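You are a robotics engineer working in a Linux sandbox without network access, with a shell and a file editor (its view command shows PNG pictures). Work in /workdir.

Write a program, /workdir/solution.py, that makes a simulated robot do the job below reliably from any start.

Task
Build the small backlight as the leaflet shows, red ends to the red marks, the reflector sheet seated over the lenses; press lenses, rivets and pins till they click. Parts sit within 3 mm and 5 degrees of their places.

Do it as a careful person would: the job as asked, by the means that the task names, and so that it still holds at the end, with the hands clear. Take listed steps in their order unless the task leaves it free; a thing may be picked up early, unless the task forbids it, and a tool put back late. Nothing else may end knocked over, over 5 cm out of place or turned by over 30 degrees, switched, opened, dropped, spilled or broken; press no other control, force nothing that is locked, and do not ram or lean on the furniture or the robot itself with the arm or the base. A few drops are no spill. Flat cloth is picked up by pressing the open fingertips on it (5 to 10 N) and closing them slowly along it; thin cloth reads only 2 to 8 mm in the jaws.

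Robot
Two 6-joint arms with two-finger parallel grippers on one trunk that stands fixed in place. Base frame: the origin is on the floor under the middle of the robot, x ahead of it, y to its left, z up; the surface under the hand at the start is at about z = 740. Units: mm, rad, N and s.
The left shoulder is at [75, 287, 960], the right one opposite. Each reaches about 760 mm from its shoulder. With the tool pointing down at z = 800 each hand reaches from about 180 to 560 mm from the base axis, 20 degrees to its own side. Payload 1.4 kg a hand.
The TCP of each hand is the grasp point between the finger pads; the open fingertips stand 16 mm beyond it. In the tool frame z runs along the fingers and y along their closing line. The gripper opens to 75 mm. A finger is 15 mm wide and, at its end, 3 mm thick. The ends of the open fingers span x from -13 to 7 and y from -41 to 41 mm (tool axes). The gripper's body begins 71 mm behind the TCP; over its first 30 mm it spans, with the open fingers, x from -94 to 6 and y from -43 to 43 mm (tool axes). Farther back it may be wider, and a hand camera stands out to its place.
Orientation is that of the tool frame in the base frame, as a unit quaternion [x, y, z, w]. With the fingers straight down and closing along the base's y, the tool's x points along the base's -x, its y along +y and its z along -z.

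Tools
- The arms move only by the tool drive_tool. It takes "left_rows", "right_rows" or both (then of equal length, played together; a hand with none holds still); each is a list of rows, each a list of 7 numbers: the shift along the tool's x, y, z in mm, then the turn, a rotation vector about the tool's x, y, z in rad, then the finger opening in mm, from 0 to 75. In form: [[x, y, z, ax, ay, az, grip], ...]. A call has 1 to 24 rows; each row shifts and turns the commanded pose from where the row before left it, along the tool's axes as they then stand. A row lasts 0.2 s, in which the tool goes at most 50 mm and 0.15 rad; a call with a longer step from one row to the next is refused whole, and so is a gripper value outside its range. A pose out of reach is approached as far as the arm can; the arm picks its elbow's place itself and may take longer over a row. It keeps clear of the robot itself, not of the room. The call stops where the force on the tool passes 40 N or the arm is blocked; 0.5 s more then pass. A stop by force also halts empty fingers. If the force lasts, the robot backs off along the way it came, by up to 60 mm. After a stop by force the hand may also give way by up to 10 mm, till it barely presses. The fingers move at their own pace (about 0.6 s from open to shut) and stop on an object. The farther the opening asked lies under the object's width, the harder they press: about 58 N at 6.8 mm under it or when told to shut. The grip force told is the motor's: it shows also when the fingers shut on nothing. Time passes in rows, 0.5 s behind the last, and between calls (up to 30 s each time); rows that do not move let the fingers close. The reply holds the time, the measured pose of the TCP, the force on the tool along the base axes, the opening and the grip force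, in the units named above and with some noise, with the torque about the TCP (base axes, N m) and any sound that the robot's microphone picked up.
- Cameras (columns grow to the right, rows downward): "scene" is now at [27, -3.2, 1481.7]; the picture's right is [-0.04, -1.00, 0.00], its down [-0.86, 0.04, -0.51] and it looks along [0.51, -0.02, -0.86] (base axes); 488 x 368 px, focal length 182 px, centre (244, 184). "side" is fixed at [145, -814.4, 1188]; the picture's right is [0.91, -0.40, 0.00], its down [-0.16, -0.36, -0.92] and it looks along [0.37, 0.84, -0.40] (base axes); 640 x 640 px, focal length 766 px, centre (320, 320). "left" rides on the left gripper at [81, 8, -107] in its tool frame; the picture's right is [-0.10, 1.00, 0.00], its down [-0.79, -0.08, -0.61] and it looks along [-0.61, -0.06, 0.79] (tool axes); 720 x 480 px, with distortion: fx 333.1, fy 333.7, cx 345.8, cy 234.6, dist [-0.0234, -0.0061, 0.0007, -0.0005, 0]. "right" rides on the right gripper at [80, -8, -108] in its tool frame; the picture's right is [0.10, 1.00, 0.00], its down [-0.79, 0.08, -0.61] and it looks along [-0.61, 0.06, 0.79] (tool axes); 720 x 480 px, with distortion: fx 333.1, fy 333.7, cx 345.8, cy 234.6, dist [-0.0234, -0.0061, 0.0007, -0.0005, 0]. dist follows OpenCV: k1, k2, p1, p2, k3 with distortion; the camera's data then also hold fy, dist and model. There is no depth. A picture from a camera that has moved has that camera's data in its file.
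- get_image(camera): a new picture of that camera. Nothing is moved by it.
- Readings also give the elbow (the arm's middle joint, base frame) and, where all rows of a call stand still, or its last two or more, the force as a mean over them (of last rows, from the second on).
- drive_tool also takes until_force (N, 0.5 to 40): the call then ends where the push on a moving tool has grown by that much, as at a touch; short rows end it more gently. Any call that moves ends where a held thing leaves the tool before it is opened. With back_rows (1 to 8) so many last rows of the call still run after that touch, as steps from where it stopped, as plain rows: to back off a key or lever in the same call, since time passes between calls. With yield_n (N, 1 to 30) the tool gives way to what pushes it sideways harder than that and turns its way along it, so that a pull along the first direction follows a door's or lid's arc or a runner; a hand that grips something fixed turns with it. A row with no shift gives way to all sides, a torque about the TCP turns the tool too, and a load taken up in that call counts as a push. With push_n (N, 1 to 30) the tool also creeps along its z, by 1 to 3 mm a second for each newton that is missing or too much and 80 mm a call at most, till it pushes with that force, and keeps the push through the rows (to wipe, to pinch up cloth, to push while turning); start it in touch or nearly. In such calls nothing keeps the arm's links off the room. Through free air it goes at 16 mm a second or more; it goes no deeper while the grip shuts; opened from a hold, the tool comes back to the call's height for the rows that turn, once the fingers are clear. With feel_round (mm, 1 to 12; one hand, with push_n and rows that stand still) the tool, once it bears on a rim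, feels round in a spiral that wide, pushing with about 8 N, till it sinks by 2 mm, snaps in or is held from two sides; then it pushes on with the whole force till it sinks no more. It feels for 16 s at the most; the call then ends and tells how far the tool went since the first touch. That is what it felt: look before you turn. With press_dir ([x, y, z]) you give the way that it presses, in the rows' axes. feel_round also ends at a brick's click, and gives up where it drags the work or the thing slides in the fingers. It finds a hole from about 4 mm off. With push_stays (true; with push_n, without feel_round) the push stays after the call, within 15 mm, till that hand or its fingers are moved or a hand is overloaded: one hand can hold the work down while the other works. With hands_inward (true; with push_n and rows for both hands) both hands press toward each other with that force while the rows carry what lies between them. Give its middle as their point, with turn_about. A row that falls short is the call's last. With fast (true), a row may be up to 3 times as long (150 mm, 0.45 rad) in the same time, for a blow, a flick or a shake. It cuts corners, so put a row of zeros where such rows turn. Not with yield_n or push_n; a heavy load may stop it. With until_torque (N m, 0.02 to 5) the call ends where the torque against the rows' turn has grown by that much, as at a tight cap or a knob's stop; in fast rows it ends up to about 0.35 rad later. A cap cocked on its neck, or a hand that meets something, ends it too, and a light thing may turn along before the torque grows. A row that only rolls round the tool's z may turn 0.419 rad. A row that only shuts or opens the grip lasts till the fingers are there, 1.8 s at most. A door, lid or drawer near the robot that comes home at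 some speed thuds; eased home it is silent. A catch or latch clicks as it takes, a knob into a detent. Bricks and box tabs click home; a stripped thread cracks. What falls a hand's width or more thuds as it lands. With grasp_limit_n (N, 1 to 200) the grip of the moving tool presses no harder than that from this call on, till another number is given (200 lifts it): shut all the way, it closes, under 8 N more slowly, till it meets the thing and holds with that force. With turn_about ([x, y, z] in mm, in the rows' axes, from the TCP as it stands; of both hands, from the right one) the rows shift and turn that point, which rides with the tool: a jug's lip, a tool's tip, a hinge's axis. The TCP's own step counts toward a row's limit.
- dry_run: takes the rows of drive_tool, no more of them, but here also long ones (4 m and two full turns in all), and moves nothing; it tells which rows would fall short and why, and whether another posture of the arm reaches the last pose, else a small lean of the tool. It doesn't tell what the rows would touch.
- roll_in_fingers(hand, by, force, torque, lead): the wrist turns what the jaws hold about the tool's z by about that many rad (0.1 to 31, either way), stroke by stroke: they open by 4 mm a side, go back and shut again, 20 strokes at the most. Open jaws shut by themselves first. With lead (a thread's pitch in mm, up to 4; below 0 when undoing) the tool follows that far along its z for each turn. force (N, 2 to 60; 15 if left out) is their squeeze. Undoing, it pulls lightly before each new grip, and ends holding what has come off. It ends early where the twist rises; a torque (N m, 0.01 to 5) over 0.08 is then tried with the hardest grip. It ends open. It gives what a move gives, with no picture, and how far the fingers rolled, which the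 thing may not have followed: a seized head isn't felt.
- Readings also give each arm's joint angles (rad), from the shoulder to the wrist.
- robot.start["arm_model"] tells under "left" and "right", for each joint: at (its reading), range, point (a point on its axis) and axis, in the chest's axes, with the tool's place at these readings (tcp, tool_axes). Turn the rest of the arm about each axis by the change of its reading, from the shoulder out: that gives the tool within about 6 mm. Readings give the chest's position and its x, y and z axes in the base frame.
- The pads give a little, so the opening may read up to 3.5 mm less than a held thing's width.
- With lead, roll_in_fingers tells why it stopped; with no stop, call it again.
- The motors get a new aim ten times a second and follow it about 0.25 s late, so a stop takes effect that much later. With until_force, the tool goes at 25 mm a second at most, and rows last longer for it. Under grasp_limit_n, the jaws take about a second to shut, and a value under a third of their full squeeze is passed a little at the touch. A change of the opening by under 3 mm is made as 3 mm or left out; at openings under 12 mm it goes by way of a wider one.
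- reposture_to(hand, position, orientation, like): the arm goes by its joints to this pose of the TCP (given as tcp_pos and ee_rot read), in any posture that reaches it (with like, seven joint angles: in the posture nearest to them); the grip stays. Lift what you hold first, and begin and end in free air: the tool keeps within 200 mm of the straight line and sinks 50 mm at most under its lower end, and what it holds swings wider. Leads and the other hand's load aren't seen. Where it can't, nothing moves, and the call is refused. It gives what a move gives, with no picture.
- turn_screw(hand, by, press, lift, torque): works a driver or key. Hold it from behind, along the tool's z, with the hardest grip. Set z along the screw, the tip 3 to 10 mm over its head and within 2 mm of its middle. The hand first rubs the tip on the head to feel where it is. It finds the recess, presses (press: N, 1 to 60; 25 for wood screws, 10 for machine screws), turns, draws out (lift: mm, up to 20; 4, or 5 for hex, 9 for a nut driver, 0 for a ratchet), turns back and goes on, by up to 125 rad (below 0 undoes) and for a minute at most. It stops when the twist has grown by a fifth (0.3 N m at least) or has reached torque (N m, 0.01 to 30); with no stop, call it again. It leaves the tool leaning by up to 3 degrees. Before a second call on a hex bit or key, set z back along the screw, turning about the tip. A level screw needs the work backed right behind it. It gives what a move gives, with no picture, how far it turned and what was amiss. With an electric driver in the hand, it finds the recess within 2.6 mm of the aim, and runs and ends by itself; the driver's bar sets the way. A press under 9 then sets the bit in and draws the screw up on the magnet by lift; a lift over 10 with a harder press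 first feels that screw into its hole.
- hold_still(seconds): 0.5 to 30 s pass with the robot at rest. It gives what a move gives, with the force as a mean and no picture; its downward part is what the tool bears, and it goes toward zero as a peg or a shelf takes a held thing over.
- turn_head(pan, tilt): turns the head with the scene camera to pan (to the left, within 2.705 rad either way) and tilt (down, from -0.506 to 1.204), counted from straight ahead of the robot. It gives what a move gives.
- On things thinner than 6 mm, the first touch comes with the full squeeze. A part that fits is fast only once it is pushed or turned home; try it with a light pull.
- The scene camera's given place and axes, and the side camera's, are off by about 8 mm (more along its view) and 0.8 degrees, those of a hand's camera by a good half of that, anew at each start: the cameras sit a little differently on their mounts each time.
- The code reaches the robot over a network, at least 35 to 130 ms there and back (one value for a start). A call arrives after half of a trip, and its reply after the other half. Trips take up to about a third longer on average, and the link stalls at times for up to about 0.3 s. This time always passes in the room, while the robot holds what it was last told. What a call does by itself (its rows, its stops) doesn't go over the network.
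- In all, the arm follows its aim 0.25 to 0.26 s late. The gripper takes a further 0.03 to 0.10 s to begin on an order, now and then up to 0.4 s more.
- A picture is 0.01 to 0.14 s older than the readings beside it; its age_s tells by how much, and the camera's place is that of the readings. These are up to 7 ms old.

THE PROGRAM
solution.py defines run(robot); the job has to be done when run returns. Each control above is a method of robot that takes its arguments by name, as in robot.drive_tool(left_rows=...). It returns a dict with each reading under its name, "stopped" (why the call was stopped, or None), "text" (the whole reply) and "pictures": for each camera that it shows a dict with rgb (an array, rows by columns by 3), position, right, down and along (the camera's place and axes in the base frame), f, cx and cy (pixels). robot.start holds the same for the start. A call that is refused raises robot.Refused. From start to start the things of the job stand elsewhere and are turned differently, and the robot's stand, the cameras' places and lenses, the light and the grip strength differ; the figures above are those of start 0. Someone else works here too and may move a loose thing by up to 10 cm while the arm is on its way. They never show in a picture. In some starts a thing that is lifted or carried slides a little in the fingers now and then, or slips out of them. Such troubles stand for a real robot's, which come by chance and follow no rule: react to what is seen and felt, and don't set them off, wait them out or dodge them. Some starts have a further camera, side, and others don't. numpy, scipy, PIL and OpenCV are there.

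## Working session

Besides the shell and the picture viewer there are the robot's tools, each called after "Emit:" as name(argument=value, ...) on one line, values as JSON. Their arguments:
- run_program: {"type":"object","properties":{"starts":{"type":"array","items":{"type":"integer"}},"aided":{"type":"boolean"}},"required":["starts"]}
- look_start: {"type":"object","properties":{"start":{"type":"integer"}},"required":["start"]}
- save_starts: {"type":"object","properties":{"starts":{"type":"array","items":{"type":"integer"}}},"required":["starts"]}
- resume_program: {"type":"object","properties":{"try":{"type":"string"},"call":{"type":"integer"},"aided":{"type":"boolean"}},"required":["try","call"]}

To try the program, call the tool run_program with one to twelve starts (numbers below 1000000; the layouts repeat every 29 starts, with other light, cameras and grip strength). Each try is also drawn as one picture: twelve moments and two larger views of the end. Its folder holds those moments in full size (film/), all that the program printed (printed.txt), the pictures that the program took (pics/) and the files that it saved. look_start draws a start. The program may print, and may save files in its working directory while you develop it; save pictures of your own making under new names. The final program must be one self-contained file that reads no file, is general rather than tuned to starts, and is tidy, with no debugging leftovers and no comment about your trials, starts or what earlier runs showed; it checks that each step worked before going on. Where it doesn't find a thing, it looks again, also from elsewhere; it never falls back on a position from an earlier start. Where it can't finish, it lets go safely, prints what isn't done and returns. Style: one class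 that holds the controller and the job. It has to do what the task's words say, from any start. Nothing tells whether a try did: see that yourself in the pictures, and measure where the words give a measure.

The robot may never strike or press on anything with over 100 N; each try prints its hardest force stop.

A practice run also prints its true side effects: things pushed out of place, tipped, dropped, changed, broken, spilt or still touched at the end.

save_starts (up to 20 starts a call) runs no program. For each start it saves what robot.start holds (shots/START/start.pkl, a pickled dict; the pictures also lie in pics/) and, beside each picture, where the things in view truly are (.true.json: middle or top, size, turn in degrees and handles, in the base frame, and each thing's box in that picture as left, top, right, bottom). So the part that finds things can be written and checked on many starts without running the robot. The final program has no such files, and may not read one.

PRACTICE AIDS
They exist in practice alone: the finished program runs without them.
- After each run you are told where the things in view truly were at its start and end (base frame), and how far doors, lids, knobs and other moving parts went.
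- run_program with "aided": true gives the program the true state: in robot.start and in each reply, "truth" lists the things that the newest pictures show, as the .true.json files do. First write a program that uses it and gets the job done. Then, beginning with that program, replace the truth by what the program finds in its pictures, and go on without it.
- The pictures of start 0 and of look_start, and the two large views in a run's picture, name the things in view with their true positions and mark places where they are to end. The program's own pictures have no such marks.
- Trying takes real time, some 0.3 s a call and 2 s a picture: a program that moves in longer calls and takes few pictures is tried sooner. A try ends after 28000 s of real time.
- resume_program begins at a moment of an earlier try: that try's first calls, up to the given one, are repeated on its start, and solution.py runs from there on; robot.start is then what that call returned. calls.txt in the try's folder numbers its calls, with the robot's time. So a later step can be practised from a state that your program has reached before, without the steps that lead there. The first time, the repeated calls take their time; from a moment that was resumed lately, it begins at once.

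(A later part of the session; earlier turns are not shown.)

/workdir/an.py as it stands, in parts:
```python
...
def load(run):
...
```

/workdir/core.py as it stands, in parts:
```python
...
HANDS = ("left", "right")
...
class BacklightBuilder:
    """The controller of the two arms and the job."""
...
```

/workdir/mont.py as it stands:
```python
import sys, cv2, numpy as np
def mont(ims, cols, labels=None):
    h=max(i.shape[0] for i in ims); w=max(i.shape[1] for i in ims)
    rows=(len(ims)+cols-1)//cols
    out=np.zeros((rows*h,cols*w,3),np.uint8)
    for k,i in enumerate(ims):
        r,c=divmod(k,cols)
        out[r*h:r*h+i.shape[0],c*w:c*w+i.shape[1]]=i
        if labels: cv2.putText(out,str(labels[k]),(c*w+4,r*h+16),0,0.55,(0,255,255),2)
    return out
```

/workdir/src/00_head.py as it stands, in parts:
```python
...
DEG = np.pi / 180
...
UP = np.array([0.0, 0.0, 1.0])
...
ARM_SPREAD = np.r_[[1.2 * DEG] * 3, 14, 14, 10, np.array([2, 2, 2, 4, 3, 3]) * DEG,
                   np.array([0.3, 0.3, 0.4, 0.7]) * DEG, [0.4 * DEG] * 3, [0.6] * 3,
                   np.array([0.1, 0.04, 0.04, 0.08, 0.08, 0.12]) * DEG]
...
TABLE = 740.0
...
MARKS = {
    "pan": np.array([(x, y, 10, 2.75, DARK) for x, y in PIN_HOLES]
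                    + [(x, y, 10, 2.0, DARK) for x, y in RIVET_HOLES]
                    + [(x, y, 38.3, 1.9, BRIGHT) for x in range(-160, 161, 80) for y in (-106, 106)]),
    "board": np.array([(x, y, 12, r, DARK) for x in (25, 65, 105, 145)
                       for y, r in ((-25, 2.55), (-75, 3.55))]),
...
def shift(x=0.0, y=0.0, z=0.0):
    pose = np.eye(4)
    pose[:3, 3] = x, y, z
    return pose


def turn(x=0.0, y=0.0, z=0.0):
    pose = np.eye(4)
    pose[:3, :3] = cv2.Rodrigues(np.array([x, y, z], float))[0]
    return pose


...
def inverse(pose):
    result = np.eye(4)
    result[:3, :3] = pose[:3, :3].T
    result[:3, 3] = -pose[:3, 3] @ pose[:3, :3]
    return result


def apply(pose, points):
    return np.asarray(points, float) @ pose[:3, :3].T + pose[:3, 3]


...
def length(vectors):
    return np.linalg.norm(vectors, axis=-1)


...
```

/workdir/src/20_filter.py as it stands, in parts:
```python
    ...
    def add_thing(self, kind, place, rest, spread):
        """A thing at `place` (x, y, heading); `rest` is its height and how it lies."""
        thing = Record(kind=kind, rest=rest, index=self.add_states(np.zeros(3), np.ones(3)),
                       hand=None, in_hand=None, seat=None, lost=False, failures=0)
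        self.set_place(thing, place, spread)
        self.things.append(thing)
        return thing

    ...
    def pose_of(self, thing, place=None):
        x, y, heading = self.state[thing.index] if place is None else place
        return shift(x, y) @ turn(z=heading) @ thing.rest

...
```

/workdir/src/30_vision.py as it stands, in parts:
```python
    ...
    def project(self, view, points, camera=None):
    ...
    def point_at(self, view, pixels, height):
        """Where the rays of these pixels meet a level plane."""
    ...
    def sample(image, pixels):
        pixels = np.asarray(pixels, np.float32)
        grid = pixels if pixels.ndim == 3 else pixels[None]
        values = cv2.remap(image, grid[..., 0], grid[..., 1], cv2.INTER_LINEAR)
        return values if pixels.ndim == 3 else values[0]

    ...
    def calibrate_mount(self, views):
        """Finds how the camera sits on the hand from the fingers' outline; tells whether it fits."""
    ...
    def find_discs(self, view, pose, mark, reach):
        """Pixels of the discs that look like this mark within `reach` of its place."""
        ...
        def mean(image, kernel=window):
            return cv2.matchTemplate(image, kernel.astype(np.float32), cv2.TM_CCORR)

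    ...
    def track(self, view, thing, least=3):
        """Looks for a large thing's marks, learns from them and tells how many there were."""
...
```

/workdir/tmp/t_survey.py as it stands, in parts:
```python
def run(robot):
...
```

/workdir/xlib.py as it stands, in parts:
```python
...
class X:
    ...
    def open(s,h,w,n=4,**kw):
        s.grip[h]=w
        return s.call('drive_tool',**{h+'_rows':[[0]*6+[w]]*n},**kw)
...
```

View /workdir/start0/pics/000_side.png

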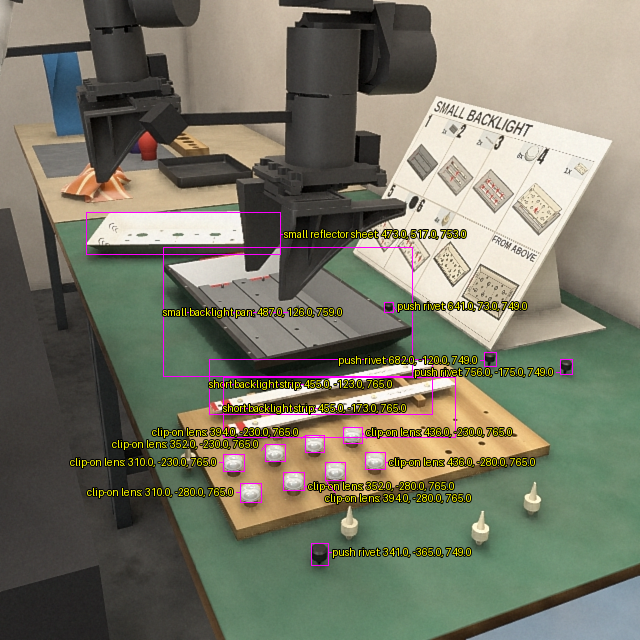

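View /workdir/start0/pics/000_scene.png

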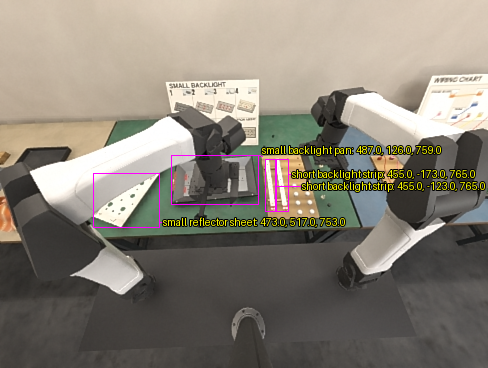

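Emit:
run_program(starts=[0,2,7,11], aided=true)

```text
start 0: the program ran to its end; ended at 11 s after 10 calls; force stops 0; side effects: none; picture: runs/006_start0/film.png
truly, at the start (base frame, mm): small backlight pan middle [487.0, 126.0, 759.0], turned -87.0 degrees; short backlight strip middle [455.0, -123.0, 765.0], turned 0.0 degrees; short backlight strip middle [455.0, -173.0, 765.0], turned 0.0 degrees; small reflector sheet middle [473.0, 517.0, 753.0], turned 159.0 degrees; clip-on lens middle [310.0, -230.0, 765.0], turned -90.0 degrees; clip-on lens middle [352.0, -230.0, 765.0], turned -90.0 degrees; clip-on lens middle [394.0, -230.0, 765.0], turned -90.0 degrees; clip-on lens middle [436.0, -230.0, 765.0], turned -90.0 degrees; clip-on lens middle [310.0, -280.0, 765.0], turned -90.0 degrees; clip-on lens middle [352.0, -280.0, 765.0], turned -90.0 degrees; clip-on lens middle [394.0, -280.0, 765.0], turned -90.0 degrees; clip-on lens middle [436.0, -280.0, 765.0], turned -90.0 degrees; push rivet middle [641.0, 73.0, 749.0], turned -132.0 degrees; push rivet middle [682.0, -120.0, 749.0], turned 154.0 degrees; push rivet middle [341.0, -365.0, 749.0], turned 163.0 degrees; push rivet middle [756.0, -175.0, 749.0], turned -159.0 degrees
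truly, at the end (base frame, mm): small backlight pan middle [487.0, 126.0, 759.0], turned -87.0 degrees; short backlight strip middle [455.0, -123.0, 765.0], turned 0.0 degrees; short backlight strip middle [455.0, -173.0, 765.0], turned 0.0 degrees; small reflector sheet middle [473.0, 517.0, 753.0], turned 159.0 degrees; clip-on lens middle [310.0, -230.0, 765.0], turned -90.0 degrees; clip-on lens middle [352.0, -230.0, 765.0], turned -90.0 degrees; clip-on lens middle [394.0, -230.0, 765.0], turned -90.0 degrees; clip-on lens middle [436.0, -230.0, 765.0], turned -90.0 degrees; clip-on lens middle [310.0, -280.0, 765.0], turned -90.0 degrees; clip-on lens middle [352.0, -280.0, 765.0], turned -90.0 degrees; clip-on lens middle [394.0, -280.0, 765.0], turned -90.0 degrees; clip-on lens middle [436.0, -280.0, 765.0], turned -90.0 degrees; push rivet middle [641.0, 73.0, 749.0], turned -132.0 degrees; push rivet middle [682.0, -120.0, 749.0], turned 154.0 degrees; push rivet middle [341.0, -365.0, 749.0], turned 163.0 degrees; push rivet middle [756.0, -175.0, 749.0], turned -159.0 degrees
True [0.02 6.57 3.08] [-0.16 -0.08 -0.42]
True [-0.81 -3.46  9.03] [-0.11  0.27 -0.03]

start 2: the program ran to its end; ended at 12 s after 10 calls; force stops 0; side effects: none; picture: runs/006_start2/film.png
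truly, at the start (base frame, mm): small backlight pan middle [488.0, 88.0, 759.0], turned 77.0 degrees; short backlight strip middle [466.0, -178.0, 765.0], turned -1.0 degrees; short backlight strip middle [466.0, -228.0, 765.0], turned -1.0 degrees; small reflector sheet middle [436.0, 425.0, 753.0], turned 180.0 degrees; clip-on lens middle [320.0, -283.0, 765.0], turned -91.0 degrees; clip-on lens middle [362.0, -284.0, 765.0], turned -91.0 degrees; clip-on lens middle [404.0, -284.0, 765.0], turned -91.0 degrees; clip-on lens middle [446.0, -285.0, 765.0], turned -91.0 degrees; clip-on lens middle [320.0, -333.0, 765.0], turned -91.0 degrees; clip-on lens middle [362.0, -334.0, 765.0], turned -91.0 degrees; clip-on lens middle [404.0, -334.0, 765.0], turned -91.0 degrees; clip-on lens middle [446.0, -335.0, 765.0], turned -91.0 degrees; push rivet middle [721.0, -308.0, 749.0], turned -89.0 degrees; push rivet middle [674.0, -403.0, 749.0], turned 33.0 degrees; push rivet middle [762.0, -208.0, 749.0], turned 161.0 degrees; push rivet middle [625.0, -414.0, 747.0], turned 17.0 degrees
truly, at the end (base frame, mm): small backlight pan middle [488.0, 88.0, 759.0], turned 77.0 degrees; short backlight strip middle [466.0, -178.0, 765.0], turned -1.0 degrees; short backlight strip middle [466.0, -228.0, 765.0], turned -1.0 degrees; small reflector sheet middle [436.0, 425.0, 753.0], turned 180.0 degrees; clip-on lens middle [320.0, -283.0, 765.0], turned -91.0 degrees; clip-on lens middle [362.0, -284.0, 765.0], turned -91.0 degrees; clip-on lens middle [404.0, -284.0, 765.0], turned -91.0 degrees; clip-on lens middle [446.0, -285.0, 765.0], turned -91.0 degrees; clip-on lens middle [320.0, -333.0, 765.0], turned -91.0 degrees; clip-on lens middle [362.0, -334.0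, 765.0], turned -91.0 degrees; clip-on lens middle [404.0, -334.0, 765.0], turned -91.0 degrees; clip-on lens middle [446.0, -335.0, 765.0], turned -91.0 degrees; push rivet middle [721.0, -308.0, 749.0], turned -89.0 degrees; push rivet middle [674.0, -403.0, 749.0], turned 33.0 degrees; push rivet middle [762.0, -208.0, 749.0], turned 161.0 degrees; push rivet middle [625.0, -414.0, 747.0], turned 17.0 degrees
True [ 0.44 -5.05 -6.21] [-0.31  0.1   0.18]
True [-1.43 -1.87 -3.05] [-0.21  0.02  0.18]

start 7: the program ran to its end; ended at 11 s after 10 calls; force stops 0; side effects: none; picture: runs/006_start7/film.png
truly, at the start (base frame, mm): small backlight pan middle [523.0, 289.0, 759.0], turned -89.0 degrees; short backlight strip middle [505.0, 27.0, 765.0], turned 0.0 degrees; short backlight strip middle [505.0, -23.0, 765.0], turned 0.0 degrees; small reflector sheet middle [506.0, 698.0, 753.0], turned -67.0 degrees; clip-on lens middle [360.0, -80.0, 765.0], turned -90.0 degrees; clip-on lens middle [402.0, -80.0, 765.0], turned -90.0 degrees; clip-on lens middle [444.0, -80.0, 765.0], turned -90.0 degrees; clip-on lens middle [486.0, -80.0, 765.0], turned -90.0 degrees; clip-on lens middle [360.0, -130.0, 765.0], turned -90.0 degrees; clip-on lens middle [402.0, -130.0, 765.0], turned -90.0 degrees; clip-on lens middle [444.0, -130.0, 765.0], turned -90.0 degrees; clip-on lens middle [486.0, -130.0, 765.0], turned -90.0 degrees; push rivet middle [456.0, -219.0, 749.0], turned -152.0 degrees; push rivet middle [762.0, -115.0, 749.0], turned 11.0 degrees; push rivet middle [661.0, 274.0, 749.0], turned -129.0 degrees; push rivet middle [532.0, 73.0, 749.0], turned 114.0 degrees
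truly, at the end (base frame, mm): small backlight pan middle [523.0, 289.0, 759.0], turned -89.0 degrees; short backlight strip middle [505.0, 27.0, 765.0], turned 0.0 degrees; short backlight strip middle [505.0, -23.0, 765.0], turned 0.0 degrees; small reflector sheet middle [506.0, 698.0, 753.0], turned -67.0 degrees; clip-on lens middle [360.0, -80.0, 765.0], turned -90.0 degrees; clip-on lens middle [402.0, -80.0, 765.0], turned -90.0 degrees; clip-on lens middle [444.0, -80.0, 765.0], turned -90.0 degrees; clip-on lens middle [486.0, -80.0, 765.0], turned -90.0 degrees; clip-on lens middle [360.0, -130.0, 765.0], turned -90.0 degrees; clip-on lens middle [402.0, -130.0, 765.0], turned -90.0 degrees; clip-on lens middle [444.0, -130.0, 765.0], turned -90.0 degrees; clip-on lens middle [486.0, -130.0, 765.0], turned -90.0 degrees; push rivet middle [456.0, -219.0, 749.0], turned -152.0 degrees; push rivet middle [762.0, -115.0, 749.0], turned 11.0 degrees; push rivet middle [661.0, 274.0, 749.0], turned -129.0 degrees; push rivet middle [532.0, 73.0, 749.0], turned 114.0 degrees
True [1.67 2.84 8.32] [-0.39  0.18  0.08]
True [ 0.78  1.8  -3.15] [0.09 0.1  0.13]

start 11: the program ran to its end; ended at 11 s after 10 calls; force stops 0; side effects: none; picture: runs/006_start11/film.png
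truly, at the start (base frame, mm): small backlight pan middle [462.0, 231.0, 759.0], turned 6.0 degrees; short backlight strip middle [459.0, -9.0, 765.0], turned -4.0 degrees; short backlight strip middle [456.0, -59.0, 765.0], turned -4.0 degrees; small reflector sheet middle [544.0, 622.0, 753.0], turned 19.0 degrees; clip-on lens middle [307.0, -106.0, 765.0], turned -94.0 degrees; clip-on lens middle [349.0, -109.0, 765.0], turned -94.0 degrees; clip-on lens middle [391.0, -112.0, 765.0], turned -94.0 degrees; clip-on lens middle [433.0, -114.0, 765.0], turned -94.0 degrees; clip-on lens middle [304.0, -156.0, 765.0], turned -94.0 degrees; clip-on lens middle [346.0, -159.0, 765.0], turned -94.0 degrees; clip-on lens middle [388.0, -162.0, 765.0], turned -94.0 degrees; clip-on lens middle [430.0, -164.0, 765.0], turned -94.0 degrees; push rivet middle [610.0, -257.0, 749.0], turned -108.0 degrees; push rivet middle [751.0, -142.0, 749.0], turned 175.0 degrees; push rivet middle [405.0, -247.0, 749.0], turned -150.0 degrees; push rivet middle [666.0, -53.0, 749.0], turned -86.0 degrees
truly, at the end (base frame, mm): small backlight pan middle [462.0, 231.0, 759.0], turned 6.0 degrees; short backlight strip middle [459.0, -9.0, 765.0], turned -4.0 degrees; short backlight strip middle [456.0, -59.0, 765.0], turned -4.0 degrees; small reflector sheet middle [544.0, 622.0, 753.0], turned 19.0 degrees; clip-on lens middle [307.0, -106.0, 765.0], turned -94.0 degrees; clip-on lens middle [349.0, -109.0, 765.0], turned -94.0 degrees; clip-on lens middle [391.0, -112.0, 765.0], turned -94.0 degrees; clip-on lens middle [433.0, -114.0, 765.0], turned -94.0 degrees; clip-on lens middle [304.0, -156.0, 765.0], turned -94.0 degrees; clip-on lens middle [346.0, -159.0, 765.0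], turned -94.0 degrees; clip-on lens middle [388.0, -162.0, 765.0], turned -94.0 degrees; clip-on lens middle [430.0, -164.0, 765.0], turned -94.0 degrees; push rivet middle [610.0, -257.0, 749.0], turned -108.0 degrees; push rivet middle [751.0, -142.0, 749.0], turned 175.0 degrees; push rivet middle [405.0, -247.0, 749.0], turned -150.0 degrees; push rivet middle [666.0, -53.0, 749.0], turned -86.0 degrees
True [-1.5   0.3   0.71] [-0.46  0.26  0.2 ]
True [-0.68 -0.66 -7.49] [-0.29 -0.22  0.48]
```

```bash
cd /workdir && cat > rp.py <<'EOF'
"""offline replay helpers"""
import pickle, numpy as np, cv2, importlib, subprocess, sys, glob
subprocess.run('cat /workdir/src/*.py > /workdir/core.py',shell=True)
from core import *
from mont import mont
np.set_printoptions(precision=2,suppress=True,linewidth=200)
def save(name,im): cv2.imwrite('/workdir/tmp/'+name+'.png',np.clip(im,0,255).astype('u1')[...,::-1] if im.ndim==3 else np.clip(im,0,255).astype('u1'))
def dec(o):
    o=dict(o); o['pictures']={c:{**p,'rgb':cv2.imdecode(p['rgb'],1) if p['rgb'].ndim<3 else p['rgb']} for c,p in o.get('pictures',{}).items()}; return o
class Rep:
    """photo(i) gives the view of log entry i"""
    def __init__(s,run):
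        s.L=pickle.load(open(glob.glob(f'/workdir/runs/{run}')[0]+'/log.pkl','rb')); s.start=s.L[0][2]; s.b=BacklightBuilder(s)
        s.pics=[i for i,e in enumerate(s.L) if e[0]=='get_image' and e[1]['camera'] in HANDS]
    def get_image(s,camera): return dec(s.L[s.i][2])
    def rd(s,i):
        while 'left_tcp_pos' not in s.L[i][2]: i-=1
        return s.L[i][2]
    def photo(s,i,state=False):
        s.i=i
        if state: s.b.__dict__.update(pickle.loads(s.L[i][3])); s.b.covariance=s.b.covariance.astype(float)
        s.b.reading=s.rd(i); v=s.b.photo(s.L[i][1]['camera']); v.i=i; return v
EOF
cat > tmp/s1.py <<'EOF'
import sys; sys.path.insert(0,'/workdir')
from rp import *
ims=[]
for r in ('006_start0','006_start7'):
    R=Rep(r)
    for i in R.pics: ims.append(R.photo(i).rgb.astype('u1'))
    ims.append(R.start['pictures']['scene']['rgb'])
save('m',cv2.resize(mont(ims,3),None,fx=.75,fy=.75,interpolation=cv2.INTER_AREA))
EOF
python3 tmp/s1.py
```

```text
(no output)
```

View /workdir/tmp/m.png

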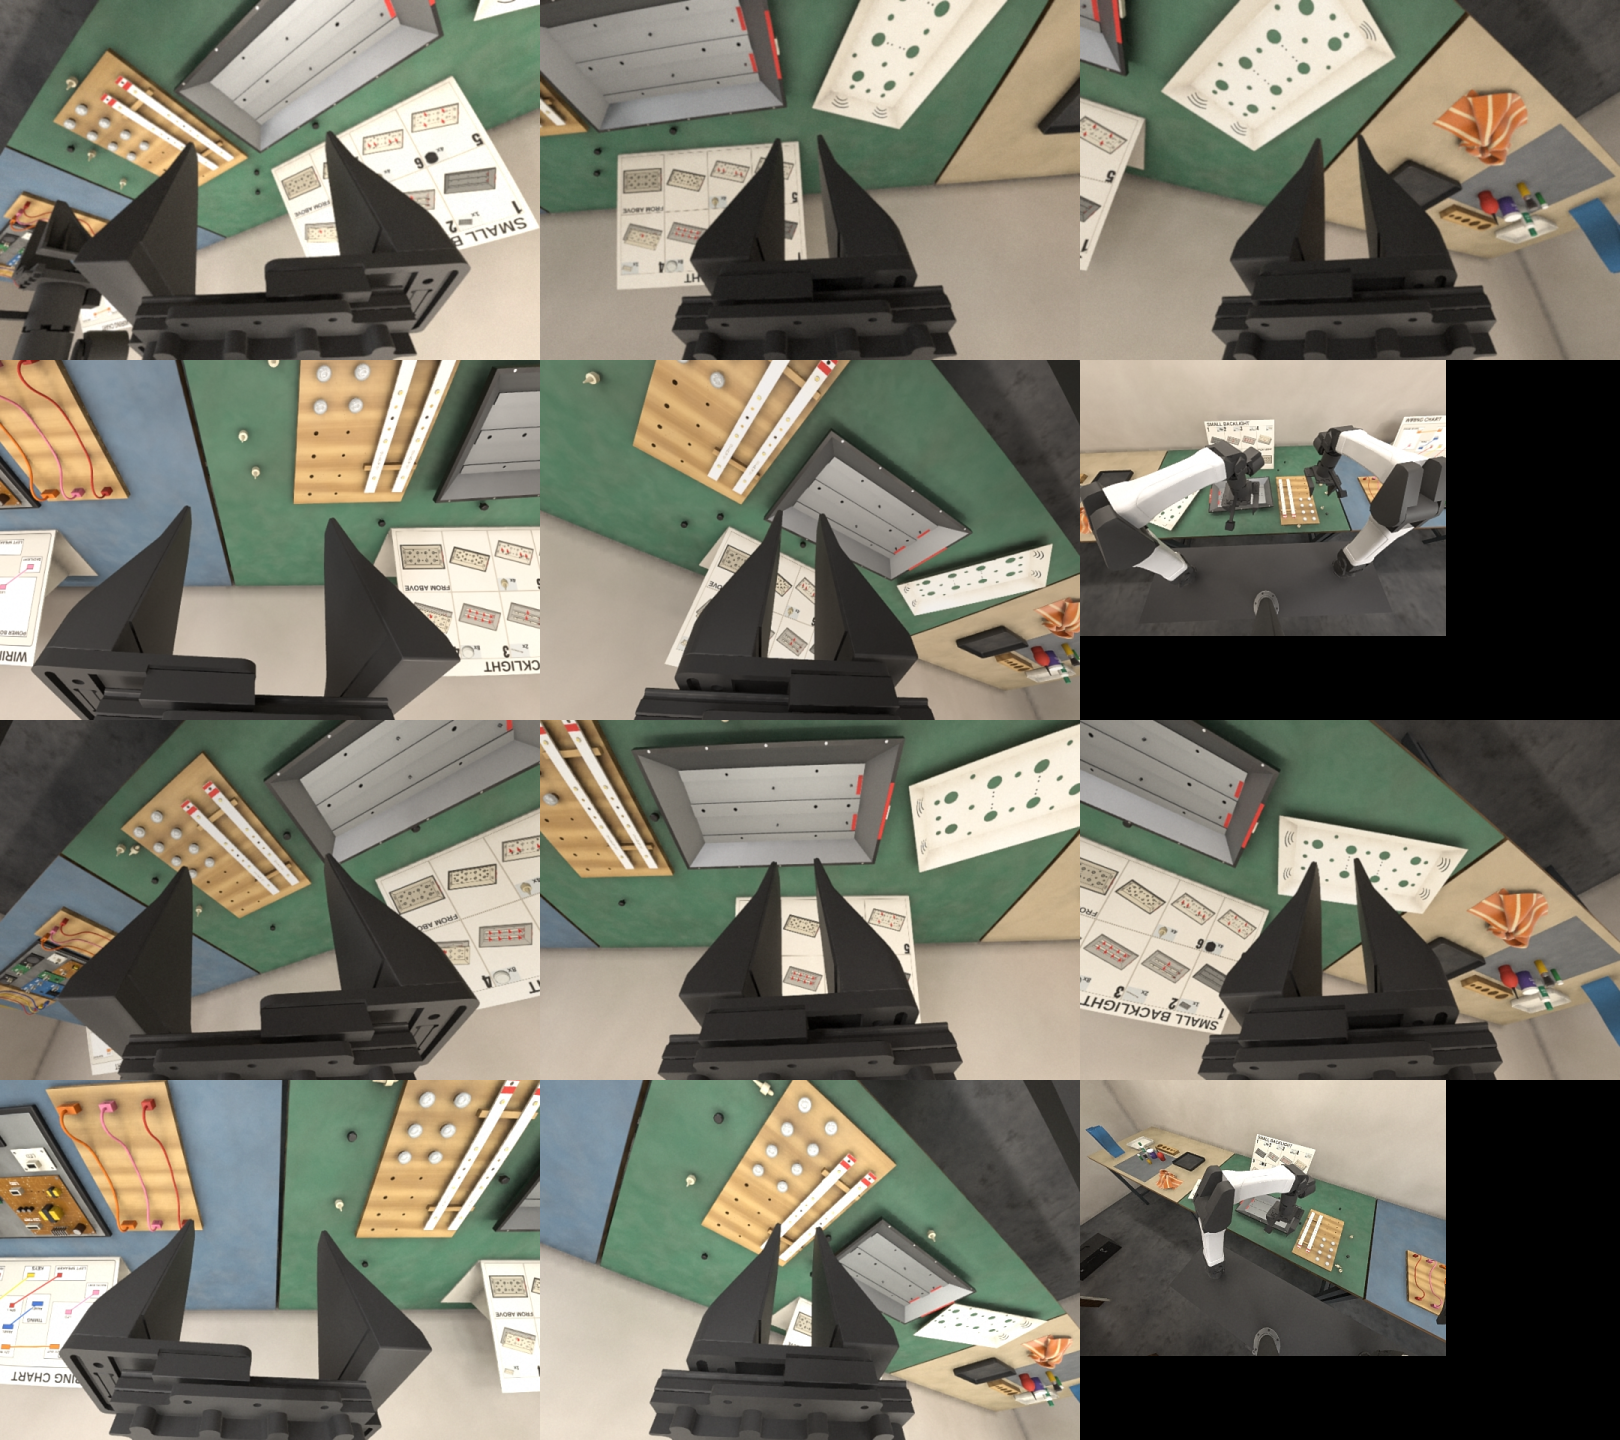

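```bash
cd /workdir && cat >> rp.py <<'EOF'
def truth_of(R):
    T={}
    for e in R.L:
        for t in e[2].get('truth') or []: 
            T.setdefault(t['name'],[]); 
            k=(tuple(t.get('middle') or t.get('top')),t.get('turn'))
            if k not in T[t['name']]: T[t['name']].append(k)
    return T
EOF
python3 -c "
from rp import *
R=Rep('006_start0'); print(R.start['truth'][:2]); print(R.L[2][2].keys())
R=Rep('004_start0'); print(len(R.L),[(i,R.L[i][1]['camera'],R.L[i][3]) for i in R.pics])
"
```

```text
[{'name': 'small backlight pan', 'centre': [487.0, 126.0, 759.0], 'size': [371.0, 218.0, 39.0], 'yaw': -87.0, 'tilt': 0, 'foot_top_z': [740.0, 779.0]}, {'name': 'short backlight strip', 'centre': [455.0, -123.0, 765.0], 'size': [270.0, 18.0, 6.0], 'yaw': 0.0, 'tilt': 0, 'foot_top_z': [762.0, 767.0]}]
dict_keys(['stopped', 'text', 'taken', 'truth', 'pictures'])
209 [(5, 'left', 'pan'), (8, 'left', 'pan'), (11, 'left', 'pan'), (13, 'left', 'pan'), (16, 'left', 'pan'), (18, 'left', 'pan'), (20, 'left', 'pan'), (23, 'left', 'pan'), (26, 'left', 'pan'), (28, 'left', 'pan'), (30, 'left', 'pan'), (32, 'left', 'pan'), (34, 'left', 'pan'), (36, 'left', 'pan'), (38, 'left', 'pan'), (40, 'left', 'pan'), (42, 'left', 'pan'), (44, 'left', 'pan'), (46, 'left', 'pan'), (48, 'left', 'pan'), (50, 'left', 'pan'), (52, 'left', 'pan'), (54, 'left', 'pan'), (57, 'left', 'pan'), (59, 'left', 'pan'), (62, 'left', 'pan'), (64, 'left', 'pan'), (66, 'left', 'pan'), (68, 'left', 'pan'), (70, 'left', 'pan'), (72, 'left', 'pan'), (75, 'left', 'pan'), (77, 'left', 'pan'), (79, 'left', 'pan'), (81, 'left', 'pan'), (83, 'left', 'pan'), (86, 'left', 'sheet'), (88, 'left', 'sheet'), (90, 'left', 'sheet'), (93, 'left', 'sheet'), (95, 'left', 'sheet'), (97, 'left', 'sheet'), (99, 'left', 'sheet'),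 (102, 'left', 'sheet'), (104, 'left', 'sheet'), (106, 'left', 'sheet'), (108, 'left', 'sheet'), (110, 'left', 'sheet'), (112, 'left', 'sheet'), (114, 'left', 'sheet'), (117, 'left', 'fingers'), (119, 'left', 'fingers'), (121, 'left', 'fingers'), (123, 'left', 'fingers'), (125, 'left', 'fingers'), (130, 'right', 'board'), (133, 'right', 'board'), (136, 'right', 'board'), (138, 'right', 'board'), (140, 'right', 'board'), (142, 'right', 'board'), (144, 'right', 'board'), (147, 'right', 'board'), (149, 'right', 'board'), (151, 'right', 'board'), (154, 'right', 'board'), (156, 'right', 'board'), (158, 'right', 'board'), (160, 'right', 'board'), (162, 'right', 'board'), (164, 'right', 'board'), (167, 'right', 'board'), (169, 'right', 'board'), (171, 'right', 'board'), (173, 'right', 'board'), (175, 'right', 'pan'), (177, 'right', 'pan'), (179, 'right', 'pan'), (181, 'right', 'pan'), (183, 'right', 'pan'), (185, 'right', 'pan'), (187, 'right', 'pan'), (189, 'right', 'pan'), (191, 'right', 'pan'), (193, 'right', 'pan'), (197, 'right', 'fingers'), (199, 'right', 'fingers'), (201, 'right', 'fingers'), (203, 'right', 'fingers'), (205, 'right', 'fingers')]
```

```bash
cd /workdir && python3 - <<'EOF'
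s=open('rp.py').read()
s=s[:s.index('def truth_of')]
s+='''def truth_of(R):
    T={}
    for e in R.L:
        for t in e[2].get('truth') or []:
            k=(*t['centre'],t['yaw'])
            if k not in T.setdefault(t['name'].split()[-1],[]): T[t['name'].split()[-1]].append(k)
    return T
def seed(R,spread=15):
    b=R.b; T=truth_of(R); o=Record()
    x,y,z,a=T['pan'][0]; o.pan=b.add_thing('pan',[x,y,a*DEG],shift(z=TABLE),spread)
    x,y,z,a=T['sheet'][0]; o.sheet=b.add_thing('sheet',[x,y,a*DEG],shift(z=TABLE),spread)
    o.strips=[b.add_thing('strip',[x,y,a*DEG],shift(z=762),spread) for x,y,z,a in T['strip']]
    x,y,z,a=max(T['strip'],key=lambda t:t[1]); p=apply(shift(x,y)@turn(z=a*DEG),[0,-82,0]); o.board=b.add_thing('board',[p[0],p[1],a*DEG],shift(z=TABLE),spread)
    return o,T
'''
open('rp.py','w').write(s)
EOF
cat > tmp/s2.py <<'EOF'
import sys,time; sys.path.insert(0,'/workdir')
from rp import *
R=Rep(sys.argv[1]); b=R.b
for h in HANDS:
    V=[R.photo(i) for i in R.pics if R.L[i][1]['camera']==h][-5:]
    print(b.calibrate_mount(V))
o,T=seed(R)
ab=b.absorb; res=[]
def absorb(*a):
    l=ab(*a); res.append(l); return l
b.absorb=absorb
out=[]
for i in R.pics:
    v=R.photo(i); t0=time.time(); s=''
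    for t in b.things:
        n=b.track(v,t)
        if n: s+=f' {t.kind}:{n} {np.median(res[-1]):.2f}/{res[-1].max():.2f}'
    print(i,v.hand[0],round(time.time()-t0,2),s)
    out.append((i,v.camera))
for t in b.things: print(t.kind,b.state[t.index]/[1,1,DEG],T.get(t.kind))
for h in HANDS: print(b.state[b.arms[h].index]/ARM_SPREAD)
pickle.dump(out,open('tmp/cams_'+sys.argv[1]+'.pkl','wb'))
EOF
python3 tmp/s2.py 004_start0
```

```text
True
True
5 l 0.33  pan:7 0.10/0.28
8 l 0.17  pan:12 0.11/0.19
11 l 0.07  pan:8 0.12/0.17
13 l 0.07  pan:8 0.19/0.34
16 l 0.15  pan:11 0.10/0.22
18 l 0.15  pan:8 0.11/0.81
20 l 0.09  pan:11 0.19/0.40
23 l 0.13  pan:10 0.14/0.28
26 l 0.07  pan:9 0.10/0.26
28 l 0.17  pan:10 0.21/0.67 strip:3 0.69/1.13
30 l 0.07  pan:8 0.15/0.28
32 l 0.13  pan:6 0.22/0.36 sheet:7 0.08/0.16
34 l 0.07  pan:10 0.13/0.42
36 l 0.08  pan:10 0.11/0.26
38 l 0.07  pan:6 0.11/0.25
40 l 0.13  pan:13 0.13/0.39 sheet:3 0.09/0.11
42 l 0.15  pan:9 0.17/0.24 sheet:5 0.11/0.19
44 l 0.11  pan:11 0.10/0.23
46 l 0.1  pan:7 0.18/0.54
48 l 0.09  pan:11 0.23/0.52
50 l 0.26  pan:12 0.18/0.48 strip:3 0.77/1.11
52 l 0.15  pan:9 0.13/0.52 sheet:4 0.09/0.19
54 l 0.07  pan:10 0.25/0.41
57 l 0.19  pan:11 0.10/0.24
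59 l 0.08  pan:10 0.18/0.29
62 l 0.08  pan:8 0.15/0.24
64 l 0.08  pan:10 0.13/0.20
66 l 0.07  pan:10 0.14/0.37
68 l 0.11  pan:12 0.18/0.34 sheet:8 0.10/1.59
70 l 0.07  pan:9 0.12/0.27
72 l 0.07  pan:12 0.10/0.18
75 l 0.07  pan:9 0.33/0.81
77 l 0.19  pan:12 0.16/0.32 sheet:6 0.07/0.14 strip:3 0.56/0.65
79 l 0.09  pan:12 0.14/0.45
81 l 0.12  pan:10 0.11/0.35 sheet:3 0.28/0.28
83 l 0.11  pan:6 0.23/0.30 sheet:11 0.06/1.83
86 l 0.08  sheet:16 0.09/0.22
88 l 0.08  sheet:15 0.09/2.15
90 l 0.09  sheet:16 0.07/0.15
93 l 0.09  sheet:22 0.11/0.42
95 l 0.09  sheet:14 0.06/0.15
97 l 0.12  sheet:21 0.06/0.17
99 l 0.09  sheet:16 0.09/1.67
102 l 0.08  sheet:14 0.07/0.16
104 l 0.09  sheet:17 0.09/0.32
106 l 0.09  sheet:20 0.10/0.39
108 l 0.08  sheet:14 0.05/0.18
110 l 0.1  sheet:19 0.07/0.30
112 l 0.12  sheet:21 0.08/0.43
114 l 0.12  sheet:21 0.06/0.18
117 l 0.1  sheet:10 0.08/0.54
119 l 0.1  sheet:10 0.07/0.33
121 l 0.1  sheet:8 0.10/0.26
123 l 0.1  sheet:7 0.07/0.16
125 l 0.1  sheet:9 0.09/0.18
130 r 0.55  strip:4 0.22/0.77 strip:4 0.21/0.69 board:7 0.09/0.16
133 r 0.19  strip:6 0.15/0.20 strip:6 0.12/0.18 board:5 0.06/0.14
136 r 0.15  strip:4 0.16/0.18 strip:4 0.11/0.15 board:8 0.07/0.14
138 r 0.14  strip:3 0.29/0.55 strip:3 0.23/0.54 board:7 0.12/0.25
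140 r 0.14  strip:4 0.34/0.43 strip:4 0.34/0.44 board:7 0.13/0.27
142 r 0.14  strip:5 0.45/0.98 strip:5 0.38/0.94 board:8 0.17/0.34
144 r 0.14  strip:3 0.27/0.55 strip:3 0.28/0.52 board:8 0.07/0.23
147 r 0.14  strip:4 0.47/0.91 strip:4 0.46/0.96 board:8 0.12/0.26
149 r 0.13  strip:3 0.25/0.85 strip:3 0.23/0.86 board:6 0.09/0.25
151 r 0.14  strip:5 0.40/0.63 strip:5 0.36/0.62 board:8 0.10/0.23
154 r 0.14  strip:6 0.24/0.33 strip:6 0.23/0.31 board:6 0.08/0.15
156 r 0.14  strip:6 0.16/0.80 strip:6 0.14/0.80 board:5 0.18/0.29
158 r 0.14  strip:5 0.16/0.32 strip:5 0.13/0.28 board:6 0.07/0.13
160 r 0.1  strip:4 0.56/0.91 strip:4 0.53/0.92
162 r 0.14  strip:4 0.28/0.33 strip:4 0.25/0.32 board:5 0.07/0.18
164 r 0.14  strip:4 1.06/1.32 strip:4 0.83/0.88 board:7 0.09/0.24
167 r 0.14  strip:5 0.51/0.89 strip:5 0.46/0.86 board:5 0.12/0.30
169 r 0.11  strip:5 0.31/0.43 strip:5 0.25/0.39
171 r 0.14  strip:5 0.48/0.65 strip:5 0.48/0.63 board:7 0.14/0.18
173 r 0.14  strip:6 0.17/0.56 strip:6 0.17/0.53 board:4 0.12/0.22
175 r 0.1  strip:3 0.20/0.62 strip:3 0.19/0.60
177 r 0.05 
179 r 0.04 
181 r 0.05 
183 r 0.05 
185 r 0.05 
187 r 0.11  strip:3 0.38/0.59 strip:3 0.36/0.47
189 r 0.14  strip:4 0.27/1.04 strip:4 0.29/0.97 board:4 0.19/0.41
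191 r 0.14  strip:4 0.36/0.76 strip:4 0.39/0.77 board:7 0.17/0.34
193 r 0.05 
197 r 0.13  strip:3 0.49/0.86 strip:3 0.50/0.81 board:8 0.16/0.37
199 r 0.13  strip:3 0.36/0.82 strip:3 0.35/0.82 board:8 0.12/0.28
201 r 0.13  strip:3 0.33/0.92 strip:3 0.31/0.90 board:4 0.09/0.27
203 r 0.11  strip:4 0.34/0.82 strip:4 0.33/0.81
205 r 0.13  strip:4 0.36/0.88 strip:4 0.34/0.86 board:4 0.12/0.29
pan [486.19 105.86 -85.49] [(487.0, 126.0, 759.0, -87.0)]
sheet [465.25 498.04 159.7 ] [(473.0, 517.0, 753.0, 159.0)]
strip [ 458.75 -142.51    1.24] [(455.0, -123.0, 765.0, 0.0), (455.0, -173.0, 765.0, 0.0)]
strip [ 458.75 -142.51    1.24] [(455.0, -123.0, 765.0, 0.0), (455.0, -173.0, 765.0, 0.0)]
board [ 459.35 -174.58    1.22] None
[ 0.36 -0.94  0.19 -1.36 -2.1   0.02  0.13  0.31 -0.03 -0.87 -0.34  1.02  0.71  0.82  1.22  0.79  0.19  0.03  0.01  0.45  0.25 -0.05  0.16  0.02  0.23  0.27 -0.05 -0.44]
[-0.14 -1.04 -0.38  1.16  1.92 -0.54  0.82  0.44 -0.29  0.86  0.31 -0.42  0.77  0.06  3.19  0.61  0.17  0.12 -0.13 -0.21  0.17  0.86 -0.13 -0.05 -0.05 -0.13  0.09  0.14]
```

```bash
cd /workdir && sed -i 's/^for i in R.pics:$/b.things=[t for t in b.things if t.kind!="strip"]\nfor i in R.pics:/' tmp/s2.py && python3 tmp/s2.py 004_start0 | tail -24; python3 tmp/s2.py 004_start29 | tail -22
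```

```text
167 r 0.06  board:5 0.04/0.15
169 r 0.03 
171 r 0.05  board:7 0.09/0.13
173 r 0.06  board:4 0.07/0.17
175 r 0.06  pan:6 0.26/0.36
177 r 0.06  pan:9 0.10/0.26
179 r 0.05  pan:5 0.19/0.30
181 r 0.06  pan:10 0.14/0.42
183 r 0.06  pan:6 0.11/0.21
185 r 0.06  pan:9 0.13/0.23
187 r 0.06  pan:8 0.20/0.32
189 r 0.09  pan:10 0.16/0.26 board:4 0.13/0.45
191 r 0.1  pan:12 0.13/0.45 board:7 0.13/0.26
193 r 0.06  pan:7 0.12/0.23
197 r 0.06  board:8 0.08/0.19
199 r 0.06  board:8 0.06/0.12
201 r 0.06  board:4 0.06/0.08
203 r 0.03 
205 r 0.06  board:4 0.06/0.10
pan [488.14 123.61 -86.84] [(487.0, 126.0, 759.0, -87.0)]
sheet [476.44 516.06 158.36] [(473.0, 517.0, 753.0, 159.0)]
board [ 454.27 -206.49   -0.34] None
[ 0.34 -0.95 -0.14 -0.92 -0.09  0.02 -0.34  0.32 -0.03 -0.87 -0.34  1.02  0.71  0.81  1.22  0.76  0.19  0.03  0.01  0.45  0.25 -0.09  0.16  0.01  0.23  0.29 -0.06 -0.44]
[-0.19 -1.12 -0.1   0.7   0.35 -0.5  -0.11  0.49 -0.23  0.84  0.26 -0.42  0.98  0.37  2.6   0.35  0.09  0.01 -0.18 -0.01  0.25 -0.51 -0.51 -0.06 -0.01  0.09 -0.09  0.28]
171 r 0.05  board:7 0.05/0.16
173 r 0.06  board:4 0.05/0.28
175 r 0.06  pan:6 0.27/0.34
177 r 0.06  pan:9 0.12/0.28
179 r 0.05  pan:5 0.18/0.31
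181 r 0.06  pan:9 0.09/0.27
183 r 0.06  pan:5 0.21/0.24
185 r 0.06  pan:9 0.09/0.21
187 r 0.06  pan:8 0.17/0.28
189 r 0.09  pan:10 0.16/0.30 board:4 0.22/0.31
191 r 0.1  pan:12 0.23/0.57 board:7 0.08/0.22
193 r 0.06  pan:7 0.08/0.25
197 r 0.06  board:8 0.08/0.14
199 r 0.06  board:8 0.05/0.08
201 r 0.06  board:4 0.06/0.15
203 r 0.03 
205 r 0.06  board:4 0.07/0.09
pan [488.29 123.04 -86.99] [(487.0, 126.0, 759.0, -87.0)]
sheet [477.62 515.55 158.19] [(473.0, 517.0, 753.0, 159.0)]
board [ 453.51 -207.04   -0.52] None
[ 0.35 -0.94 -0.25 -0.89 -0.04  0.05 -0.36  0.35 -0.04 -0.88 -0.35  1.01  0.59  0.86  1.39  0.88  0.1   0.06  0.02  0.42  0.25  0.04  0.38 -0.07  0.15  0.34 -0.04 -0.08]
[-0.19 -1.16 -0.16  0.62  0.41 -0.52 -0.17  0.53 -0.28  0.86  0.26 -0.42  0.88  0.46  2.62  0.12  0.19 -0.19 -0.27  0.08  0.41 -0.42 -0.38 -0.25 -0.09  0.03 -0.37  0.77]
```

```bash
cd /workdir && cat > tmp/s3.py <<'EOF'
import sys,time; sys.path.insert(0,'/workdir')
from rp import *
R=Rep('004_start0'); b=R.b
for h in HANDS: b.calibrate_mount([R.photo(i) for i in R.pics if R.L[i][1]['camera']==h][-5:])
o,T=seed(R); b.things=[t for t in b.things if t.kind!="strip"]
VB=[];VP=[];VS=[]
for i in R.pics:
    v=R.photo(i); n={t.kind:b.track(v,t) for t in b.things}
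    for k,t,L in (('board',o.board,VB),('pan',o.pan,VP),('sheet',o.sheet,VS)):
        if n[k]>=5: L.append(Record(hand=v.hand,rgb=v.rgb.astype('u1'),free=v.free.astype('u1'),camera=inverse(b.pose_of(t))@v.camera,i=i))
pickle.dump((b.arms,VB,VP,VS),open('tmp/rel.pkl','wb'))
EOF
python3 tmp/s3.py
cat > tmp/s4.py <<'EOF'
import sys,time; sys.path.insert(0,'/workdir')
from rp import *
b=BacklightBuilder.__new__(BacklightBuilder); b.arms,VB,VP,VS=pickle.load(open('/workdir/tmp/rel.pkl','rb'))
for v in VB+VP+VS: v.rgb=v.rgb.astype('f4'); v.free=v.free.astype('f4')
def tri(V,mark,reach=3):
    A=0;B=0;O=[]
    for v in V:
        f=b.find_discs(v,np.eye(4),mark,reach)
        if f:
            c=v.camera[:3,3]; d=b.point_at(v,[f[0]],0)[0]-c; d/=length(d); M=(np.eye(3)-np.outer(d,d))/length(c-mark[:3])**2; A=A+M; B=B+M@c; O.append((v,f[0]))
    if len(O)<3: return None
    p=np.linalg.solve(A,B); return p,len(O),np.median([length(b.project(v,p)-f) for v,f in O])
def crop(v,p,half=15,n=180):
    c=v.camera[:3,3]; d=np.array(p)-c; d/=length(d); r=np.cross(d,UP); r/=length(r); u=np.cross(d,r)
    s=np.linspace(-half,half,n); P=np.array(p)+s[None,:,None]*r+s[:,None,None]*u
    px=b.project(v,P).astype('f4'); return cv2.remap(v.rgb,px[...,0],px[...,1],cv2.INTER_CUBIC).clip(0,255).astype('u1'),b.sample(v.free,px).mean(),length(p-c),np.degrees(np.arccos(-d[2]))
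if __name__=='__main__':
    for y in (82,32):
        for m in MARKS['strip']: print(m[:3]+[0,y,22],tri(VB,m+[0,y,22,0,0]))
    for m in MARKS['pan']: print(m[:3],tri(VP,m))
    ims=[];lab=[]
    for V,p in ((VP,[0,34,10]),(VP,[-126,34,10]),(VP,[70,59,10]),(VB,[0,32,24]),(VB,[35,32,25]),(VB,[-126,32,24]),(VB,[-19,-25,25])):
        C=sorted([c for c in (crop(v,p) for v in V) if c[1]>.99],key=lambda c:c[2])[:8]
        for c in sorted(C,key=lambda c:c[3]): ims.append(c[0]); lab.append(f'{c[2]:.0f} {c[3]:.0f}')
        while len(ims)%8: ims.append(ims[0]*0); lab.append('')
    save('m',mont(ims,8,lab))
EOF
python3 tmp/s4.py
```

```text
[-126.   82.   24.] (array([-125.95,   82.01,   24.89]), 7, np.float64(0.3320843311886894))
[ 0. 82. 24.] (array([-0.02, 82.12, 24.91]), 12, np.float64(0.2529362655186691))
[-103.    82.    27.3] (array([-102.97,   82.06,   27.24]), 7, np.float64(0.21229687032884723))
[-35.   82.   27.3] (array([-34.91,  82.12,  27.3 ]), 13, np.float64(0.31038664409464783))
[35.  82.  27.3] (array([35.11, 82.13, 27.23]), 16, np.float64(0.23394552454035217))
[103.   82.   27.3] (array([103.14,  82.11,  27.12]), 14, np.float64(0.2788940570181818))
[-126.   32.   24.] (array([-125.98,   32.07,   25.04]), 12, np.float64(0.2155868593221379))
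[ 0. 32. 24.] (array([-0.01, 32.07, 24.89]), 17, np.float64(0.19287075649550092))
[-103.    32.    27.3] (array([-102.93,   32.08,   27.3 ]), 13, np.float64(0.23381213791842678))
[-35.   32.   27.3] (array([-34.93,  32.13,  27.37]), 16, np.float64(0.20535340092584378))
[35.  32.  27.3] (array([35.12, 32.15, 27.23]), 17, np.float64(0.13315030266074568))
[103.   32.   27.3] (array([103.15,  32.1 ,  27.07]), 11, np.float64(0.1642052320346686))
[-125.    0.   10.] (array([-125.02,   -0.02,   10.05]), 31, np.float64(0.08608290847040599))
[-69.   0.  10.] (array([-68.99,   0.  ,  10.05]), 36, np.float64(0.06619132875983766))
[69.  0. 10.] (array([69.04,  0.  , 10.07]), 44, np.float64(0.05743524663353863))
[125.   0.  10.] (array([125.05,   0.03,  10.05]), 31, np.float64(0.09111001776910442))
[-70. -59.  10.] (array([-70.01, -59.07,   9.88]), 32, np.float64(0.06322468935846437))
[-70.  59.  10.] (array([-70.  ,  58.98,   9.92]), 25, np.float64(0.09630911896132291))
[ 70. -59.  10.] (array([ 70.  , -59.06,   9.9 ]), 34, np.float64(0.0764078982740207))
[70. 59. 10.] (array([70.06, 58.98,  9.87]), 32, np.float64(0.08040711496037578))
[-160.  -106.    38.3] (array([-160.06, -105.93,   38.32]), 14, np.float64(0.1373992419301834))
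[-160.   106.    38.3] (array([-160.12,  105.96,   38.53]), 6, np.float64(0.07101520075248924))
[ -80.  -106.    38.3] (array([ -80.01, -105.91,   38.35]), 28, np.float64(0.13676766192269604))
[-80.  106.   38.3] (array([-80.08, 105.93,  38.55]), 13, np.float64(0.08040129474603465))
[   0.  -106.    38.3] (array([  -0.  , -105.89,   38.36]), 30, np.float64(0.11905153515322477))
[  0.  106.   38.3] (array([  0.01, 105.99,  38.47]), 16, np.float64(0.10716115945632679))
[  80.  -106.    38.3] (array([  79.93, -105.9 ,   38.4 ]), 23, np.float64(0.17237833759273505))
[ 80.  106.   38.3] (array([ 79.99, 105.97,  38.43]), 16, np.float64(0.14790783168217753))
[ 160.  -106.    38.3] (array([ 159.93, -105.98,   38.35]), 16, np.float64(0.21533457224948577))
[160.  106.   38.3] (array([160.03, 105.97,  38.48]), 10, np.float64(0.2065107570613311))
```

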